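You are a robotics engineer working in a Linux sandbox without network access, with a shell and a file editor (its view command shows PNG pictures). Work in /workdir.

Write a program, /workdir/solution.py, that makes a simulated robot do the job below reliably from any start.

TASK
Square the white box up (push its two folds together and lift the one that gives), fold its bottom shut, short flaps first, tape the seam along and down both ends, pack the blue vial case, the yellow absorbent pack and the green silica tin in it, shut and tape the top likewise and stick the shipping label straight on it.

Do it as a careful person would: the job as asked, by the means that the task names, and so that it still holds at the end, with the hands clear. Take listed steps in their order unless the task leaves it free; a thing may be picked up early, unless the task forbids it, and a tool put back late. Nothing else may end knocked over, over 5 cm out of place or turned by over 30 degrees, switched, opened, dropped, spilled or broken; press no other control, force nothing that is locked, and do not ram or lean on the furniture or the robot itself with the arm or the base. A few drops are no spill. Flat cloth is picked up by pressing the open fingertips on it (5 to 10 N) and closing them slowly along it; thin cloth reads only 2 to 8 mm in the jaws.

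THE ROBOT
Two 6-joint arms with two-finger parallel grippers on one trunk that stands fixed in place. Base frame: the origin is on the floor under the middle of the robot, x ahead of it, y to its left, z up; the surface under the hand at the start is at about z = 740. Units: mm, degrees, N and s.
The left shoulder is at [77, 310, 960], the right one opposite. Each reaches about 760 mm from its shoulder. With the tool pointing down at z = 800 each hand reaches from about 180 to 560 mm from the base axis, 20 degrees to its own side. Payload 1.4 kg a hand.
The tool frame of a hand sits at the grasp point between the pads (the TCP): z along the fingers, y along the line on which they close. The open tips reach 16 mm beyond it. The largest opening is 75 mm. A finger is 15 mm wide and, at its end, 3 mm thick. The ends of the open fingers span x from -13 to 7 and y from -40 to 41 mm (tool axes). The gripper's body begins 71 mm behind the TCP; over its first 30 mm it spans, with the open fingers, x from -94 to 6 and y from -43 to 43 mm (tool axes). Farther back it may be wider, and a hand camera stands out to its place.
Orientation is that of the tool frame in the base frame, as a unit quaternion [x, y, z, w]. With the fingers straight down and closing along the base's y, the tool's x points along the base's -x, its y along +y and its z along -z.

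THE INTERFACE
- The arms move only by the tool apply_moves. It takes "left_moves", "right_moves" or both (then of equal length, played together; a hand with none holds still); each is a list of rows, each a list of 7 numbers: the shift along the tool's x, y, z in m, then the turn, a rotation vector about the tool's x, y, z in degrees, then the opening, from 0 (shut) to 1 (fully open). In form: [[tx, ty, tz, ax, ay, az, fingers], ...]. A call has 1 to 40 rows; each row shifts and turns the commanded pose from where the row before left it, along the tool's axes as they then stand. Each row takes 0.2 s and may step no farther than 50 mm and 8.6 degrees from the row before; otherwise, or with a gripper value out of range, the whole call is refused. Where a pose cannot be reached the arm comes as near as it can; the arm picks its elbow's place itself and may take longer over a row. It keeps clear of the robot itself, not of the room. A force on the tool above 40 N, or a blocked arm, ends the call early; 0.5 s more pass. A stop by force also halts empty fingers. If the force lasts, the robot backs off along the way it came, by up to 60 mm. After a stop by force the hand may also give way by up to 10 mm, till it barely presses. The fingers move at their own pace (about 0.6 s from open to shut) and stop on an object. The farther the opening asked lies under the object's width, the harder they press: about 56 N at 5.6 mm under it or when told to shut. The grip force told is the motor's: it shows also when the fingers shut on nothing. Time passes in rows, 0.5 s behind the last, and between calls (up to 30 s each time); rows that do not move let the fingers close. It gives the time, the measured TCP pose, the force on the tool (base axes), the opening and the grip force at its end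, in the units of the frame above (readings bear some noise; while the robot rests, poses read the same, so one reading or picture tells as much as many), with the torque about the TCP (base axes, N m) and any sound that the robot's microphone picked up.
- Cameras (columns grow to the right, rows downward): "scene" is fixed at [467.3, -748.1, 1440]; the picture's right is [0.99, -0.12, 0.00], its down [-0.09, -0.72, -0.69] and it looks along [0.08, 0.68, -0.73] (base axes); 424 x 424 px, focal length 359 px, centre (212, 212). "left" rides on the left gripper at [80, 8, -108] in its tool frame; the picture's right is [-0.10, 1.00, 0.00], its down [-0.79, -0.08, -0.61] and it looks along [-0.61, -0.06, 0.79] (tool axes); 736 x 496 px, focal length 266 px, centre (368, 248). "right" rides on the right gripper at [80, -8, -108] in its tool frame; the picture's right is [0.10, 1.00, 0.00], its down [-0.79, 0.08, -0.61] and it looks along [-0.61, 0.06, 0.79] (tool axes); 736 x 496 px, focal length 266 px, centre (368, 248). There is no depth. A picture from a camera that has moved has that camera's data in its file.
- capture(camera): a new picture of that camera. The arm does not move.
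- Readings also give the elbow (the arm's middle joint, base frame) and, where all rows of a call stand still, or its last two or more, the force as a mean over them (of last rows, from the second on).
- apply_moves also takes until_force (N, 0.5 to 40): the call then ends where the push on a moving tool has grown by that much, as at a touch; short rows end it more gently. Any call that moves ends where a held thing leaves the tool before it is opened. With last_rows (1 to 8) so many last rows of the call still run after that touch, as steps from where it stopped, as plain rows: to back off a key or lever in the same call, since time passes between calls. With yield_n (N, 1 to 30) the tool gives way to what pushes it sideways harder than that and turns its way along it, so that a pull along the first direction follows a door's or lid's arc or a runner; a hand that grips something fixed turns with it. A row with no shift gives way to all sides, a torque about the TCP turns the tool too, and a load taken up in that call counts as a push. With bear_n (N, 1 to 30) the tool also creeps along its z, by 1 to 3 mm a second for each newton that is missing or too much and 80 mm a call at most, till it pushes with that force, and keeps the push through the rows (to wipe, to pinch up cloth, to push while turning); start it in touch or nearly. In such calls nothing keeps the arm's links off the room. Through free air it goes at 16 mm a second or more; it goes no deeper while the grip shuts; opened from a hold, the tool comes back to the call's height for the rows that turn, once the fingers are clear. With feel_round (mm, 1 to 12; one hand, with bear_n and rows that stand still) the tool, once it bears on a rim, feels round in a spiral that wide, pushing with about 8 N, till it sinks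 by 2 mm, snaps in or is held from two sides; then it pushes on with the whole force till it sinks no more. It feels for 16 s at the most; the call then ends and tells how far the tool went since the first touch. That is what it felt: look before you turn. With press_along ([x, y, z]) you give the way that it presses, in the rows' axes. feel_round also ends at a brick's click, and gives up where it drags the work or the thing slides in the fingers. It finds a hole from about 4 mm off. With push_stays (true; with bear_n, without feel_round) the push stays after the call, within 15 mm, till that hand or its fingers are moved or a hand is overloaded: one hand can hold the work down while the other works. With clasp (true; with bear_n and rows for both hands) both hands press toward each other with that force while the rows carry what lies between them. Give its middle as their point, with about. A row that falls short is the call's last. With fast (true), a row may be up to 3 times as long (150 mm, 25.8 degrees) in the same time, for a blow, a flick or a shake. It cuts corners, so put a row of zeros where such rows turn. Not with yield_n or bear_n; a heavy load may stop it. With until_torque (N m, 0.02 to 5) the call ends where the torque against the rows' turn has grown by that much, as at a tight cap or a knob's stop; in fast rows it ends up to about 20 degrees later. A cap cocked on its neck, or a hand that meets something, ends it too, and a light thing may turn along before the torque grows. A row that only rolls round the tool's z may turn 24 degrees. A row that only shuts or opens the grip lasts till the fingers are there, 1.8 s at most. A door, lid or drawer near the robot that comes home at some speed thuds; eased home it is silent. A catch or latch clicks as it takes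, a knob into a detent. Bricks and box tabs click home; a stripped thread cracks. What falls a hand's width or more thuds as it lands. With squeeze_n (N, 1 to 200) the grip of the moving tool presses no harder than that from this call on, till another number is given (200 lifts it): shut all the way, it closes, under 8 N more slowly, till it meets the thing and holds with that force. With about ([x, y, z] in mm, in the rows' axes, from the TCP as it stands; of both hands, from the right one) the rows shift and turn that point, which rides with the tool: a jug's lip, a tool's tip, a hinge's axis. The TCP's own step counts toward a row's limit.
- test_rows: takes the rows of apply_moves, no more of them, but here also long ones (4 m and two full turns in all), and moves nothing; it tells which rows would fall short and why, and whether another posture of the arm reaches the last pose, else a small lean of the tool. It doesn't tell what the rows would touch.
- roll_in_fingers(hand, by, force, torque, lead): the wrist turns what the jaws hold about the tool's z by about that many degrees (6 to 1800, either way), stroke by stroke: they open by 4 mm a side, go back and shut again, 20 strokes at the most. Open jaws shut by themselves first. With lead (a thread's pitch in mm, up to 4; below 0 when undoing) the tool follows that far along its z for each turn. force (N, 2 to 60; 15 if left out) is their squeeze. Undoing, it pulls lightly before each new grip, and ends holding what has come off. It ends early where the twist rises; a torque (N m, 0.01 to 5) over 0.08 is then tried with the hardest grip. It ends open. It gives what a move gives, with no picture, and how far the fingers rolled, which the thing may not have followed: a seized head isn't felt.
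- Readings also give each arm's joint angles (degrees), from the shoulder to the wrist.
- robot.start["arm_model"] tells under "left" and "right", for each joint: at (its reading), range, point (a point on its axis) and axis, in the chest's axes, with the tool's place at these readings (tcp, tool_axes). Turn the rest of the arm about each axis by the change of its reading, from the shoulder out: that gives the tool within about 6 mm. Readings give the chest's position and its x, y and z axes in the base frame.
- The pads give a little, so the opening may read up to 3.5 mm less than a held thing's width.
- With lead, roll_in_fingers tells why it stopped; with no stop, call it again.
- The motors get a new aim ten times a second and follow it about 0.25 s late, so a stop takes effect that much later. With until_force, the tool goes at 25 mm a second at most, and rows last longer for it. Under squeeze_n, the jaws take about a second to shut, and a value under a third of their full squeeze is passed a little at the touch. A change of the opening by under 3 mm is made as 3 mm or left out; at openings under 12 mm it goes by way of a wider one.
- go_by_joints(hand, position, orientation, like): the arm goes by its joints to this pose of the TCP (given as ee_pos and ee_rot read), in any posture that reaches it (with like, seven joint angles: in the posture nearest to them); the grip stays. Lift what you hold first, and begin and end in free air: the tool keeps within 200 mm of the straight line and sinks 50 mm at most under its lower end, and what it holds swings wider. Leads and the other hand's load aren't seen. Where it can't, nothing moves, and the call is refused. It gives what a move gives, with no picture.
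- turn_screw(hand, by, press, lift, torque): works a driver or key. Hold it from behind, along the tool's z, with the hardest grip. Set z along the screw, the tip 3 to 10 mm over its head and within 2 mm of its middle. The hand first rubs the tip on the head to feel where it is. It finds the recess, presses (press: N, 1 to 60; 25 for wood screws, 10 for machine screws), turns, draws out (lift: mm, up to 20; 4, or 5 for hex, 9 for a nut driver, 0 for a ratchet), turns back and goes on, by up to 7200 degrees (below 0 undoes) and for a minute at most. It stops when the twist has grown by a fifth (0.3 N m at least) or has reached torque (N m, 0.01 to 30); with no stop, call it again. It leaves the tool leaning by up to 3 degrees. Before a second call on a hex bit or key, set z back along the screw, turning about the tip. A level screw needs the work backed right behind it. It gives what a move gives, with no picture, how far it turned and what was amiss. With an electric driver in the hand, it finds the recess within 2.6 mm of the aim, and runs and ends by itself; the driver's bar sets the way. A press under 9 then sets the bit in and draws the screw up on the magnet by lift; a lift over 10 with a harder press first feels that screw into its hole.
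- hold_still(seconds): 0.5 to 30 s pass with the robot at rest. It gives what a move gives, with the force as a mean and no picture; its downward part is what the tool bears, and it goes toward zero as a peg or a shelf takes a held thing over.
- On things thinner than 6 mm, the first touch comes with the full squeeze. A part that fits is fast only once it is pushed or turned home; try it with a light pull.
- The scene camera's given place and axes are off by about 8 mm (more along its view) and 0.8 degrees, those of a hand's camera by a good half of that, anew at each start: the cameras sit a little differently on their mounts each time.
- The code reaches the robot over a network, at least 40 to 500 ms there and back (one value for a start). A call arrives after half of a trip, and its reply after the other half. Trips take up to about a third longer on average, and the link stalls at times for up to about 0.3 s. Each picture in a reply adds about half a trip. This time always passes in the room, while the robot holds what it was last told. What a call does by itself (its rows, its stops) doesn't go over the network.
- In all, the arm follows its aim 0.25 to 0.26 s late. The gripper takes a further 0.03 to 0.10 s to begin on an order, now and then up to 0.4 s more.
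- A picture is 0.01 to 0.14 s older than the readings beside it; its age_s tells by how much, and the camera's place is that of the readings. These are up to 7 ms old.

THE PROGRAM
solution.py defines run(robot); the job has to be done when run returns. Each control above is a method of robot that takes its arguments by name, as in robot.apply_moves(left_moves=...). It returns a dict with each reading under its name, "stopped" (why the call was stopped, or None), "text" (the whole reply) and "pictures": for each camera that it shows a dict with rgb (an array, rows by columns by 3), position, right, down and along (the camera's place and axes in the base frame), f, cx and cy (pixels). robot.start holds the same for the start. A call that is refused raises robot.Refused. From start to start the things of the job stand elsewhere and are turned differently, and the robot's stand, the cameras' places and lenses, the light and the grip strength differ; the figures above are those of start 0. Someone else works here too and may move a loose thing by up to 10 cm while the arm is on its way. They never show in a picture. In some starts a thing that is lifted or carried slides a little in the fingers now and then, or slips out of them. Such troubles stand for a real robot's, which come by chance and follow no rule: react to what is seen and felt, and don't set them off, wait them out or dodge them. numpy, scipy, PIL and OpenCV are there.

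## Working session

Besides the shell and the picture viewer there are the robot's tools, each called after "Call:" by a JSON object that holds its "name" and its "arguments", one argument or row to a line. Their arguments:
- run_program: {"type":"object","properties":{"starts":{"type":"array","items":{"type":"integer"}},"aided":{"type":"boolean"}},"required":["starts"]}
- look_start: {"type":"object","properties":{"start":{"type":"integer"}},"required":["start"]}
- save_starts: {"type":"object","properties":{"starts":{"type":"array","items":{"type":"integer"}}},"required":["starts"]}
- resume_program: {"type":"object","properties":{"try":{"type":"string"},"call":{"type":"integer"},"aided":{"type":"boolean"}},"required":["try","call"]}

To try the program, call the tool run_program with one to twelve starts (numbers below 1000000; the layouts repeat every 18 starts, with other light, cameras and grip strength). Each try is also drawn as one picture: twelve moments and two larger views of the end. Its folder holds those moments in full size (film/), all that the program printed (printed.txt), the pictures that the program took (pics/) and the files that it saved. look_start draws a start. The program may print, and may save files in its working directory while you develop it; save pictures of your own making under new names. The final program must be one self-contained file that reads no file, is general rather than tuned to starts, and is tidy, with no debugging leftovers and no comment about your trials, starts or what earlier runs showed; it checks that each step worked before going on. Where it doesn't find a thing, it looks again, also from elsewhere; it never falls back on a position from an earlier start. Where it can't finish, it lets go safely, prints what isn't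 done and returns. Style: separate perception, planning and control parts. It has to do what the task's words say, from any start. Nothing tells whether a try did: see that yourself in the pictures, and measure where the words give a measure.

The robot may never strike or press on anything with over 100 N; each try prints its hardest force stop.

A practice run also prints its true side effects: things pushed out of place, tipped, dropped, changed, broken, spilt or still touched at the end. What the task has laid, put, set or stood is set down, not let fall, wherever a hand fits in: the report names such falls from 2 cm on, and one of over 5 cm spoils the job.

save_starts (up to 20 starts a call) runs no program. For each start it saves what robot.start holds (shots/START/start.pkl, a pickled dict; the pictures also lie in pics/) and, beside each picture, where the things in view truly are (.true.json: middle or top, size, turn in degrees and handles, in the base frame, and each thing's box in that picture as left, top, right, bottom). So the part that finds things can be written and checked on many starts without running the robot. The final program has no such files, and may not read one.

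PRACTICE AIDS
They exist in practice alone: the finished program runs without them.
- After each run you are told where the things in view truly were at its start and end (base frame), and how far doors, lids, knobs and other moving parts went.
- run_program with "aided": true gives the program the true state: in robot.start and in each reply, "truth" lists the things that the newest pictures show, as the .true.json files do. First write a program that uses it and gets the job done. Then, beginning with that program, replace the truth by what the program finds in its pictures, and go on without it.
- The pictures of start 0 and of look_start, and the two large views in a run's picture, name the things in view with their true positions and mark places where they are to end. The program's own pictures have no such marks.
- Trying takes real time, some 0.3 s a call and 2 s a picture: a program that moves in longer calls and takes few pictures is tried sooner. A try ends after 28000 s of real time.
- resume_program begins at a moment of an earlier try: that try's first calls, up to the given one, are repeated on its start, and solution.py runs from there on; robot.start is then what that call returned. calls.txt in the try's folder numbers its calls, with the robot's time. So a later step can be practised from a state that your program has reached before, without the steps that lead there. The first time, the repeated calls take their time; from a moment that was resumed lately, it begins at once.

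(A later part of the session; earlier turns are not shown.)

Call:
{"name": "run_program", "arguments": {
  "starts": [8],
  "aided": true
}}

```text
start 8: the program ran to its end; ended at 276 s after 900 calls; force stops 0; side effects: none; picture: runs/093_start8/film.png
truly, at the start (base frame, mm): blue vial case middle [363.0, 235.0, 759.0], turned -110.0 degrees; white box inside top [422.0, 5.0, 818.0], turned -112.0 degrees; yellow absorbent pack middle [465.0, 427.0, 755.0], turned -24.0 degrees; green silica tin middle [313.0, -289.0, 758.0], turned -86.0 degrees; shipping label middle [485.0, 254.0, 815.0], turned -72.0 degrees; white box back bottom flap middle [325.0, -117.0, 751.0], turned to 0.0 degrees (shut 90.0, open 0.0); white box right bottom flap middle [316.0, -152.0, 744.0], turned to -0.0 degrees (shut 90.0, open 0.0); white box front bottom flap middle [381.0, 22.0, 742.0], turned to 0.0 degrees (shut 90.0, open 0.0); label feeder middle [510.0, 263.0, 777.0], turned -72.0 degrees; white box left bottom flap middle [398.0, 53.0, 748.0], turned to 0.0 degrees (shut 90.0, open 0.0); white box back wall middle [408.0, -150.0, 751.0], turned to 178.0 degrees (shut 90.0, open 0.0); white box right wall middle [395.0, -183.0, 744.0], turned to 2.0 degrees (shut 90.0, open 0.0); white box left wall middle [477.0, 21.0, 748.0], turned to 2.0 degrees (shut 90.0, open 0.0); white box back top flap middle [490.0, -183.0, 751.0], turned to 0.0 degrees (shut 90.0, open 0.0); white box right top flap middle [474.0, -215.0, 744.0], turned to -0.0 degrees (shut 90.0, open 0.0); white box front top flap middle [546.0, -44.0, 742.0], turned to 0.0 degrees (shut 90.0, open 0.0)
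truly, at the end (base frame, mm): blue vial case middle [363.0, 235.0, 759.0], turned -110.0 degrees; white box inside top [422.0, 5.0, 818.0], turned -112.0 degrees; yellow absorbent pack middle [465.0, 427.0, 755.0], turned -24.0 degrees; green silica tin middle [313.0, -289.0, 758.0], turned -86.0 degrees; shipping label middle [485.0, 254.0, 815.0], turned -72.0 degrees; white box back bottom flap middle [325.0, -117.0, 751.0], turned to 0.0 degrees (shut 90.0, open 0.0); white box right bottom flap middle [316.0, -152.0, 744.0], turned to -0.0 degrees (shut 90.0, open 0.0); white box front bottom flap middle [381.0, 22.0, 742.0], turned to 0.0 degrees (shut 90.0, open 0.0); label feeder middle [510.0, 263.0, 777.0], turned -72.0 degrees; white box left bottom flap middle [398.0, 53.0, 748.0], turned to 0.0 degrees (shut 90.0, open 0.0); white box back wall middle [408.0, -150.0, 751.0], turned to 178.0 degrees (shut 90.0, open 0.0); white box right wall middle [395.0, -183.0, 744.0], turned to 2.0 degrees (shut 90.0, open 0.0); white box left wall middle [477.0, 21.0, 748.0], turned to 2.0 degrees (shut 90.0, open 0.0); white box back top flap middle [490.0, -183.0, 751.0], turned to 0.0 degrees (shut 90.0, open 0.0); white box right top flap middle [474.0, -215.0, 744.0], turned to -0.0 degrees (shut 90.0, open 0.0); white box front top flap middle [546.0, -44.0, 742.0], turned to 0.0 degrees (shut 90.0, open 0.0)
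truly, parts that move: white box back bottom flap turns from 90 (shut) to 0 (open) degrees: 0 at the start, 0 to 0 on the way, 0 at the end; white box right bottom flap turns from 90 (shut) to 0 (open) degrees: -0 at the start, -0 to -0 on the way, -0 at the end; white box front bottom flap turns from 90 (shut) to 0 (open) degrees: 0 at the start, 0 to 0 on the way, 0 at the end; white box left bottom flap turns from 90 (shut) to 0 (open) degrees: 0 at the start, 0 to 0 on the way, 0 at the end; white box back wall turns from 90 (shut) to 0 (open) degrees: 178 at the start, 178 to 178 on the way, 178 at the end; white box right wall turns from 90 (shut) to 0 (open) degrees: 2 at the start, 2 to 2 on the way, 2 at the end; white box left wall turns from 90 (shut) to 0 (open) degrees: 2 at the start, 2 to 2 on the way, 2 at the end; white box back top flap turns from 90 (shut) to 0 (open) degrees: 0 at the start, 0 to 0 on the way, 0 at the end
900
== 99 call 0 t=0
END cpu 38
```

```bash
cd /workdir && ls && wc -l src/*.py && cat src/b_shapes.py && cat src/a_geometry.py
```

```text
__pycache__
dev
pics
runs
shots
solution.py
src
start0
v
   209 src/a_geometry.py
    79 src/b_shapes.py
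   243 src/c_models.py
   581 src/d_perception.py
   104 src/e_planning.py
   231 src/e_planning2.py
   486 src/e_planning3.py
   210 src/f_control.py
   468 src/g_job.py
  2611 total


# ======================================================================================
# Models of the robot and the things
# ======================================================================================

Block = namedtuple("Block", "frame half")
Balls = namedtuple("Balls", "centres radii")


def block(centre, size, R=EYE):
    return Block(Frame(centre, R), np.asarray(size, float) / 2)


def balls(*groups):
    """Joins groups of centres, each with one radius or with its own radii."""
    groups = [(np.atleast_2d(centres), radius) for centres, radius in groups]
    return Balls(np.vstack([c for c, _ in groups]),
                 np.concatenate([np.zeros(len(c)) + radius for c, radius in groups]))


def carried(frame, shape):
    return Balls(frame @ shape.centres, shape.radii)


def gaps(shape, blocks):
    """The distance from the nearest ball of the shape to each block."""
    places, halves = np.array([(b.frame.p, b.half) for b in blocks]).transpose(1, 0, 2)[..., None]
    local = np.array([b.frame.R.T for b in blocks]) @ (shape.centres.T.copy() - places)
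    beyond = np.abs(local) - halves
    distance = np.sqrt((np.maximum(beyond, 0) ** 2).sum(1)) + np.minimum(beyond.max(1), 0)
    return (distance - shape.radii).min(1)


def gap_between(a, b):
    """The room between two arms. The robot stops them short, as if their links were thicker."""
    def facing(shape, other):
        beyond = shape.centres - np.clip(shape.centres, other.centres.min(0), other.centres.max(0))
        distance = np.linalg.norm(beyond, axis=1)
        return distance < max(distance.min() + 1, 180)

    i, j = facing(a, b), facing(b, a)
    return (cdist(a.centres[i], b.centres[j]) - 1.7 * (a.radii[i, None] + b.radii[j])).min()


def finger_points():
    """Points on the skin of one finger of a shut gripper, in the tool's axes."""
    sections = ((16, -12, 3), (-19, -33, 10), (-45, -55, 19), (-68, -94, 27))
    points = []
    for lower, upper in zip(sections, sections[1:]):
        for z, fin, thickness in np.linspace(lower, upper, 3, endpoint=upper is sections[-1]):
            points += [line((fin, y, z), (6, y, z), 16) for y in (0, thickness)]
    return np.vstack(points)


FINGER = finger_points()
PALM = np.array(list(product(np.linspace(-88, 0, 7), np.linspace(-39, 39, 6), (-77, -95))))
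ARM_LINKS = {1: balls((line((0, 0, 60), (0, 0, 264), 35), 48)),
             2: balls((line((-60, 0, 30), (-60, 0, 245), 25), 36)),
             3: balls((line((0, -20, 0), (0, 20, 0), 20), 38), (line(ZERO, (0, 0, 74), 25), 36)),
             4: balls((line((-45, 0, 0), (20, 0, 0), 20), 36))}
TRUNK = [block((20, 0, 840), (300, 900, 110)), block((20, 0, 1100), (90, 90, 500))]
TABLE_TOP = block((900, 0, TABLE - 50), (1280, 2000, 100))


@lru_cache(maxsize=64)
def hand_shape(hand, grip):
    """Balls that fill the gripper and its camera, in the tool's axes."""
    finger = FINGER + vec(0, grip * FULL_OPENING / 2, 0)
    camera = camera_mount(hand).p
    return balls((finger, 0), (finger * vec(1, -1, 1), 0), (PALM, 7),
                 (line((-10, 0, -112), camera, 10), 6), (camera + vec(2, 0, -2), 17),
                 (line((-44, 0, -125), (-44, 0, -166), 14), 35))


def arm_shape(hand, q, grip):
    frames = chain(hand, q)
    links = [carried(frames[k], shape) for k, shape in ARM_LINKS.items()]
    return balls(carried(frames[-1], hand_shape(hand, grip)), *links)
"""Sets up a flat carton, packs it, tapes it shut and labels it, with two arms.

The parts are: geometry, models of the things, perception, planning, control and the job.
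Lengths are in mm, angles in degrees and forces in N, in the robot's base frame.
"""
from collections import namedtuple
from contextlib import suppress
from dataclasses import dataclass, replace
from functools import cached_property, lru_cache, partial
from itertools import accumulate, combinations, product

import cv2
import numpy as np
from scipy.optimize import least_squares
from scipy.spatial.distance import cdist
from scipy.spatial.transform import Rotation


class Trouble(Exception):
    """A step cannot be done, or did not work."""


class NoRoom(Trouble):
    """No way of doing a step is within reach and clear of all else."""


# ======================================================================================
# Geometry
# ======================================================================================

def vec(*values):
    return np.array(values, float)


ZERO, UP, EYE = vec(0, 0, 0), vec(0, 0, 1), np.eye(3)
TABLE = 740.0


def unit(v):
    v = np.asarray(v, float)
    return v / np.linalg.norm(v, axis=-1, keepdims=True)


def sin(angle):
    return np.sin(np.radians(angle))


def cos(angle):
    return np.cos(np.radians(angle))


def tan(angle):
    return np.tan(np.radians(angle))


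def bearing(y, x):
    return np.degrees(np.arctan2(y, x))


def wrap(angle, period=360):
    return (angle + period / 2) % period - period / 2


def rot_x(angle):
    c, s = cos(angle), sin(angle)
    return np.array([[1, 0, 0], [0, c, -s], [0, s, c]])


def rot_y(angle):
    c, s = cos(angle), sin(angle)
    return np.array([[c, 0, s], [0, 1, 0], [-s, 0, c]])


def rot_z(angle):
    c, s = cos(angle), sin(angle)
    return np.array([[c, -s, 0], [s, c, 0], [0, 0, 1]])


def rot(turn):
    return cv2.Rodrigues(np.radians(turn))[0]


def turn_of(R):
    return Rotation.from_matrix(R).as_rotvec(degrees=True)


def axes(z, x):
    """The orientation with this z axis whose x axis lies nearest to x."""
    z, x = unit(z), np.asarray(x, float)
    x = unit(x - z * (x @ z))
    y = z[[1, 2, 0]] * x[[2, 0, 1]] - z[[2, 0, 1]] * x[[1, 2, 0]]
    return np.array([x, y, z]).T


def line(a, b, spacing):
    a, b = np.asarray(a, float), np.asarray(b, float)
    return np.linspace(a, b, int(np.linalg.norm(b - a) / spacing) + 2)


class Frame:
    """A place and an orientation. With @ it carries another frame, or points."""

    def __init__(self, p=ZERO, R=EYE):
        self.p, self.R = np.asarray(p, float), R

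    def __matmul__(self, other):
        if isinstance(other, Frame):
            return Frame(self.p + self.R @ other.p, self.R @ other.R)
        return self.p + np.asarray(other, float) @ self.R.T

    @property
    def inverse(self):
        return Frame(-self.p @ self.R, self.R.T)

    @property
    def yaw(self):
        return bearing(self.R[1, 0], self.R[0, 0])

    def shifted(self, shift):
        return Frame(self.p + shift, self.R)

    def raised(self, height):
        return self.shifted(UP * height)

    def backed(self, distance):
        return self.shifted(-distance * self.R[:, 2])

    def apart(self, other):
        """The distance and the angle to another frame."""
        return np.linalg.norm(other.p - self.p), np.linalg.norm(turn_of(self.R.T @ other.R))

    def toward(self, other, share):
        return Frame(self.p + (other.p - self.p) * share,
                     self.R @ rot(turn_of(self.R.T @ other.R) * share))


def level(x, y, yaw, z=TABLE):
    return Frame((x, y, z), rot_z(yaw))


def placing(point, at, R):
    """The frame with orientation R that has its own point at the given place."""
    return Frame(at - R @ np.asarray(point, float), R)


# --- the arms -------------------------------------------------------------------------

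HANDS = ("left", "right")
SIDE = {"left": 1.0, "right": -1.0}
OTHER = {"left": "right", "right": "left"}
JOINT_LOW, JOINT_HIGH = vec(-148, -88, 2, -88, -88, -118), vec(148, 118, 175, 88, 88, 118)
JOINT_AXES = (2, 1, 1, 1, 0, 2)
JOINT_STIFFNESS = vec(320, 320, 320, 15, 14.5, 11)          # N m per radian
LINKS = vec((20, 0, 0), (0, 0, 264), (-60, 0, 245), (0, 0, 74), (0, 0, 0), (44, 0, 166.3))
FULL_OPENING = 75.0
DOWN = axes((0, 0, -1), (-1, 0, 0))


def arm_base(hand):
    return vec(60, 300 * SIDE[hand], 960)


def chain(hand, q):
    """The frames of the six joints and of the tool."""
    frames = [Frame(arm_base(hand), rot_z(q[0]))]
    turns = rot_y(q[1]), rot_y(q[2]), rot_y(q[3]), rot_x(q[4]), rot_z(q[5]), EYE
    for link, turn in zip(LINKS, turns):
        frames.append(frames[-1] @ Frame(link, turn))
    return frames


def tool_at(hand, q):
    return chain(hand, q)[-1]


def joints_at(hand, tool):
    """The joint angles for a pose of the tool; they pass their limits if it is out of reach."""
    wrist = tool @ -LINKS[5] - arm_base(hand)
    swing = bearing(wrist[1], wrist[0])
    R = rot_z(-swing) @ tool.R
    sideways = -np.degrees(np.arcsin(np.clip(R[1, 2], -1, 1)))
    pitch = (bearing(R[0, 2], R[2, 2]) + 60) % 360 - 60
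    out = np.hypot(wrist[0], wrist[1]) - LINKS[0, 0] - LINKS[3, 2] * sin(pitch)
    height = wrist[2] - LINKS[3, 2] * cos(pitch)
    upper, fore = LINKS[1, 2], np.linalg.norm(LINKS[2])
    bend_cos = (out ** 2 + height ** 2 - upper ** 2 - fore ** 2) / (2 * upper * fore)
    bend = np.degrees(np.arccos(np.clip(bend_cos, -1, 1)) - 2 * max(bend_cos - 1, 0))
    shoulder = bearing(out, height) - bearing(fore * sin(bend), upper + fore * bend_cos)
    elbow = bend + bearing(-LINKS[2, 0], LINKS[2, 2])
    roll = Frame(ZERO, (rot_y(pitch) @ rot_x(sideways)).T @ R).yaw
    return vec(swing, shoulder, elbow, pitch - shoulder - elbow, sideways, roll)


def joint_margin(q):
    """How far the joints are from their limits, and the arm, in mm, from its full stretch."""
    bend = q[2] - bearing(-LINKS[2, 0], LINKS[2, 2])
    return min((q - JOINT_LOW).min(), (JOINT_HIGH - q).min(), (bend ** 2 / 51 if bend > 0 else bend) - 1)


def jacobian(hand, q, point):
    """How far a point that rides with the tool moves (m) for a radian of each joint."""
    frames = chain(hand, q)[:6]
    directions = np.array([f.R[:, k] for f, k in zip(frames, JOINT_AXES)])
    return np.cross(directions, (point - np.array([f.p for f in frames])) / 1000).T


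def camera_mount(hand):
    side = SIDE[hand]
    return Frame((80, 8 * side, -108), axes((-0.61, -0.06 * side, 0.79), (-0.10 * side, 1, 0)))
```

```bash
cd /workdir && cat src/e_planning.py src/e_planning2.py
```

```text
# ======================================================================================
# Planning
# ======================================================================================

FINGERTIP = vec(0, 0, 15)

# Where a tool is to be, how far its fingers are open (None: as they are), and the force with
# which it is to push at a point of its own.
Aim = namedtuple("Aim", "tool grip push at", defaults=(None, ZERO, FINGERTIP))

TRAVEL_GAP = 22.0
JOINT_STEP = 4.0


class Route:
    """Finds a way in joint space for one arm, round blocks and the other arm."""

    def __init__(self, hand, shape_at, blocks, other_arm, start, goal):
        self.hand, self.shape_at, self.blocks, self.other_arm = hand, shape_at, blocks, other_arm
        self.start, self.goal, self.gap = start, goal, TRAVEL_GAP
        self.ends = [(q, self.clearance(q)) for q in (start, goal)]
        self.margin = min(6.0, joint_margin(start), joint_margin(goal)) - 0.1

    def clearance(self, q):
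        shape = self.shape_at(q)
        return min(gaps(shape, self.blocks).min(), gap_between(shape, self.other_arm))

    def is_free(self, q):
        """Near its two ends the way may lie as close to things as the ends themselves do."""
        needed = min(self.gap, *(gap - 2 + self.gap / 60 * np.abs(q - end).max() for end, gap in self.ends))
        return joint_margin(q) >= self.margin and self.clearance(q) >= needed

    def is_open(self, a, b):
        return all(self.is_free(q) for q in joint_line(a, b, JOINT_STEP / 2)[::-1])

    def find(self):
        for self.gap, tries in ((TRAVEL_GAP, 300), (TRAVEL_GAP / 2, 1200)):
            way = [self.start, self.goal] if self.is_open(self.start, self.goal) else self._search(tries)
            if way:
                return way
        raise Trouble(f"the {self.hand} arm finds no free way")

    def _search(self, tries):
        random = np.random.default_rng(0)
        low, high = np.minimum(self.start, self.goal), np.maximum(self.start, self.goal)
        trees = [self._sprout(self.start), self._sprout(self.goal)]
        for attempt in range(tries):
            spread = 25 + attempt / 8
            target = np.clip(random.uniform(low - spread, high + spread), JOINT_LOW, JOINT_HIGH)
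            one = self._grow(trees[attempt % 2], target, 8)
            two = self._grow(trees[1 - attempt % 2], one[-1], 200)
            if np.allclose(one[-1], two[-1]):
                way = one + two[-2::-1]
                return self._shorten(way[::-1] if attempt % 2 else way)
        return None

    def _sprout(self, root):
        """A tree whose first branches lead the tool straight up, back and outward."""
        tool, tree = tool_at(self.hand, root), [[root]]
        ways_out = UP, -tool.R[:, 2], vec(0, SIDE[self.hand], 0)
        for direction in (*ways_out, *map(sum, combinations(ways_out, 2))):
            way = [root]
            for distance in range(10, 160, 10):
                q = joints_at(self.hand, tool.shifted(direction * distance))
                if np.abs(q - way[-1]).max() > 3 * JOINT_STEP or not self.is_free(q):
                    break
                way = way + [q]
                tree.append(way)
        return tree

    def _grow(self, tree, target, steps):
        """A tree is a list of ways from its root; the nearest one is led on toward the target."""
        way = min(tree, key=lambda w: np.linalg.norm(w[-1] - target))
        for q in joint_line(way[-1], target, JOINT_STEP * 0.75)[:steps]:
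            if not self.is_free(q):
                break
            way = way + [q]
            tree.append(way)
        return way

    def _shorten(self, way):
        short, at = [way[0]], 0
        while at < len(way) - 1:
            ahead = range(len(way) - 1, at + 1, -2)
            at = next((k for k in ahead if self.is_open(way[at], way[k])), at + 1)
            short.append(way[at])
        return short


def joint_line(a, b, step):
    return np.linspace(a, b, int(np.abs(b - a).max() / step) + 2)[1:]


def mirrored(hand, q):
    """A posture of the left arm, as this arm takes it."""
    side = SIDE[hand]
    return np.asarray(q, float) * vec(side, 1, 1, 1, side, side)


def leaning(toward, by, yaw=0.0):
    """The tool pointing down, turned by yaw, then leant so that it points toward a bearing."""
    return rot_z(toward) @ rot_y(-by) @ rot_z(yaw - toward) @ DOWN


# --- scripts, and how they are fitted to the table ------------------------------------

# The aims of the hands, the model of the thing that they work on, whether the fingers may touch
# it, the model of a thing that the first of the hands carries, and whether the pose is binding.
Pose = namedtuple("Pose", "aims worked touching carried binding")
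Plan = namedtuple("Plan", "values place script worst in_the_way")
# A shortfall is 0 where there is ample room and 10 where there is none left.
AMPLE, BEARABLE = 4.0, 7.5


class Script(dict):
    """Named runs of poses. A hand that has no aim in a pose stays where it is."""

    def add(self, name, worked=None, touching=True, carried=None, **aims):
        self.setdefault(name, []).append(Pose(aims, worked, touching, carried, True))

    def then(self, following):
        """Makes the place at which this script ends suit the one that is to follow."""
        self["then"] = [pose._replace(binding=False) for pose in following.poses[::2]]
        return self

    @property
    def poses(self):
        aims, poses = {}, []
        for pose in (pose for run in self.values() for pose in run):
            aims = {**pose.aims, **{hand: aim for hand, aim in aims.items() if hand not in pose.aims}}
            poses.append(pose._replace(aims=aims))
        return poses

    @property
    def sweep(self):
        """Balls for all that moves."""
        groups = []
        for pose in self.poses:
            groups += [arm_shape(hand, joints_at(hand, aim.tool), aim.grip) for hand, aim in pose.aims.items()]
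            groups += [bulk(model) for model in (pose.worked, pose.carried) if model]
        return balls(*groups)


class Recipe:
    """Writes a script for things from free values: ranges as (least, usual, most), choices as lists."""

    def __init__(self, write, free, station=None, values=()):
        self.write, self.free, self.station, self.values = write, free, station, dict(values)

    def __call__(self, *things, **values):
        usual = {name: free[0] if isinstance(free, list) else free[1] for name, free in self.free.items()}
        return self.write(*things, **{**usual, **self.values, **values})

    def given(self, **values):
        """The same recipe with these values settled."""
        free = {name: free for name, free in self.free.items() if name not in values}
        return Recipe(self.write, free, self.station, {**self.values, **values})

    def like(self, values):
        """The same recipe with these values as its usual ones."""
        free = {name: (free[0], values[name], free[2]) if isinstance(free, tuple) else free
                for name, free in self.free.items()}
        return Recipe(self.write, free, self.station, self.values)

    def here(self):
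        return Recipe(self.write, self.free, None, self.values)


def recipe(station=None, **free):
    """A station holds the ranges of x, y and yaw within which the thing may be shifted first."""
    return lambda write: Recipe(write, free, station)


def bulk(model):
    return balls((model.edges[::2], 2.0), (model.skin[::3], 2.0))


def shortfall(room, wanted):
    return 10 * np.maximum(1 - np.asarray(room) / wanted, 0)


class Planner:
    """Tunes a recipe till its poses are within reach and clear of what stands about."""

    def __init__(self, bench, thing, *also_handled):
        self.bench, self.thing, self.also_handled = bench, thing, also_handled
        handled = [one.name for one in (thing, *also_handled)]
        others = [other for other in bench.things.values() if other.name not in handled]
        groups = [bench.fixtures] + [other.model.blocks for other in others]
        self.names = np.array(["fixtures"] + [other.name for other in others])
        self.blocks = [b for group in groups for b in group]
        self.firsts = np.cumsum([0] + [len(group) for group in groups[:-1]])
        self.already = np.max([self._crowding(one.model) for one in (thing, *also_handled)], axis=0)
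        self._postures = {}

    def plan(self, recipe):
        """A plan for the thing where it stands if that will do, and round the items if that can be."""
        plan = self._plan_at(recipe, None)
        if plan.worst > AMPLE and recipe.station:
            shifted = self._plan_at(recipe, recipe.station)
            if shifted.worst < plan.worst - 2 * (plan.worst < BEARABLE):
                plan = shifted
        if plan.worst > BEARABLE:
            raise NoRoom(f"there is no room to work on the {self.thing.name}")
        return plan

    def _plan_at(self, recipe, station):
        plan = self._tune(recipe, station, ITEM_SIZE)
        if plan.worst < BEARABLE and plan.in_the_way:
            around = self._tune(recipe.like(plan.values), station, ())
            if around.worst < AMPLE:
                return around
        return plan

    def _tune(self, recipe, station, movable):
        ranges = {name: free for name, free in recipe.free.items() if isinstance(free, tuple)}
        choices = {name: free for name, free in recipe.free.items() if isinstance(free, list)}
        choices = [dict(zip(choices, chosen)) for chosen in product(*choices.values())]
        low, usual, high = np.array([*ranges.values(), *(station or ())], float).reshape(-1, 3).T
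        scale, fixed = (high - low) / 4, ~np.isin(self.names, list(movable))
        low, high = (low - usual) / scale, (high - usual) / scale

        def weigh(steps, chosen):
            numbers = usual + steps * scale
            values = {**dict(zip(ranges, numbers)), **chosen}
            place = level(*numbers[-3:]) if station else None
            script = recipe(self.thing.at(place or self.thing.place), *self.also_handled, **values)
            own, others = self.shortfalls(script)
            misfit = np.concatenate([own.ravel(), others[:, fixed].ravel()])
            in_the_way = self.names[~fixed & (others.max(0) > AMPLE)].tolist()
            return np.concatenate([misfit, 0.7 * steps]), Plan(values, place, script, misfit.max(), in_the_way)

        def best(starts, count):
            return sorted(starts, key=lambda start: np.linalg.norm(weigh(*start)[0]))[:count]

        def starts():
            yield from best([(0 * usual, chosen) for chosen in choices], 2)
            random = np.random.default_rng(0)
            yield from best([(0.8 * random.uniform(low, high), choices[k % len(choices)])
                             for k in range(5 * len(usual))], 8)

        plans = []
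        for steps, chosen in starts():
            if len(usual):
                steps = descend(lambda steps: weigh(steps, chosen)[0], steps, low, high)
            plans.append(weigh(steps, chosen)[1])
            good_enough = min(AMPLE + 0.8 * (len(plans) - 1), BEARABLE - 0.5)
            if min(plan.worst for plan in plans) < good_enough or recipe.station and not station:
                break
        return min(plans, key=lambda plan: plan.worst)

    def _nearness(self, shape, wanted):
        return shortfall(np.minimum.reduceat(gaps(shape, self.blocks), self.firsts), wanted)

    def _crowding(self, model):
        """How far a thing comes too near to each of the others and, last, to the table's edge."""
        low = model.edges[model.edges[:, 2] < TABLE + 14]
        return np.append(self._nearness(bulk(model), 22), shortfall(self.bench.inset(low).min(initial=99) + 35, 35))

    def _posture(self, hand, aim):
        """The arm's shape, whole and in two parts, and its shortfalls that the work has no part in."""
        key = hand, aim.grip, aim.tool.p.tobytes(), aim.tool.R.tobytes()
        if key not in self._postures:
            q = joints_at(hand, aim.tool)
            shape = arm_shape(hand, q, aim.grip)
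            fingers, rest = (Balls(*(part[(shape.radii == 0) == kind] for part in shape)) for kind in (True, False))
            own = shortfall((joint_margin(q), gaps(rest, [self.bench.table])[0]), (12, 14))
            if len(self._postures) > 1000:
                self._postures.clear()
            self._postures[key] = shape, fingers, rest, own, self._nearness(shape, 20)
        return self._postures[key]

    def shortfalls(self, script):
        """For each pose: those of the hands at their work, and those toward each other thing."""
        own, others = [], []
        for pose in script.poses:
            mine, near, shapes = np.zeros(11), np.zeros((4, len(self.names))), []
            for k, (hand, aim) in enumerate(pose.aims.items()):
                shape, fingers, rest, mine[4 * k:4 * k + 2], near[k] = self._posture(hand, aim)
                shapes.append(shape)
                if pose.worked:
                    mine[4 * k + 2] = shortfall(gaps(rest, pose.worked.blocks).min(), 10)
                    mine[4 * k + 3] = shortfall(gaps(fingers, pose.worked.blocks).min() + 11 * pose.touching, 8)
            if len(shapes) == 2:
                mine[8] = shortfall(gap_between(*shapes), 30)
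            if pose.carried:
                near[2] = self._nearness(bulk(pose.carried), 16)
                if len(shapes) == 2:
                    mine[9] = shortfall(gaps(shapes[1], pose.carried.blocks).min(), 14)
                elif pose.worked and not pose.touching:
                    mine[9] = shortfall(gaps(bulk(pose.carried), pose.worked.blocks).min(), 25)
            if pose.worked:
                *near[3], mine[10] = np.maximum(self._crowding(pose.worked) - self.already, 0)
            own.append(mine if pose.binding else AMPLE * mine / (mine + 8))
            others.append(near if pose.binding else AMPLE * near / (near + 8))
        return np.array(own), np.vstack(others)

    def free_spot(self, hand, sweep):
        """A place for the thing within easy reach, well away from all else and from a sweep."""
        spots = GRID[::3, ::3].reshape(-1, 3)
        reach = np.linalg.norm((spots - arm_base(hand))[:, :2], axis=1)
        spots = spots[(reach > 260) & (reach < 500) & (self.bench.inset(spots) > 45) & (spots[:, 1] < self.bench.left - 130)]
        reach = np.linalg.norm((spots - arm_base(hand))[:, :2], axis=1)
        low = sweep.centres[:, 2] - sweep.radii < TABLE + 60
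        swept = (cdist(spots[:, :2], sweep.centres[low, :2]) - sweep.radii[low]).min(1, initial=999)
        beside = np.array([gaps(balls((spot + UP * 25, 0)), self.blocks).min() for spot in spots])
        worth = (np.minimum(swept, 110) + np.minimum(beside, 100) + 0.25 * np.minimum(SIDE[hand] * spots[:, 1], 450)
                 - 0.05 * np.linalg.norm(spots - self.thing.place.p, axis=1) - 0.6 * np.maximum(reach - 410, 0))
        size = ITEM_SIZE[self.thing.name][0] / 2
        worth[(swept < size + 20) | (beside < size + 20)] = -np.inf
        if np.isinf(worth.max(initial=-np.inf)):
            raise Trouble(f"there is no free place for the {self.thing.name}")
        return spots[worth.argmax()]


def descend(misfit, values, low, high):
    """The values between bounds, sought from the ones given, that make the sum of squared misfits small."""
    now = misfit(values)
    for _ in range(10):
        if np.abs(now).max() < 1.5:
            break
        slopes = np.column_stack([misfit(values + step * 0.05) - now for step in np.eye(len(values))]) / 0.05
        pull = -slopes.T @ now
        slopes[:, ((values <= low) & (pull < 0)) | ((values >= high) & (pull > 0))] = 0
        trials = [np.clip(values - np.linalg.solve(slopes.T @ slopes + damping * np.eye(len(values)), slopes.T @ now),
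                          low, high) for damping in (0.3, 5, 60, 800)]
        after, best = min(((misfit(trial), trial) for trial in trials), key=lambda pair: pair[0] @ pair[0])
        gain = now @ now - after @ after
        if gain > 0:
            values, now = best, after
        if gain < 1 + 0.03 * now @ now:
            break
    return values
```

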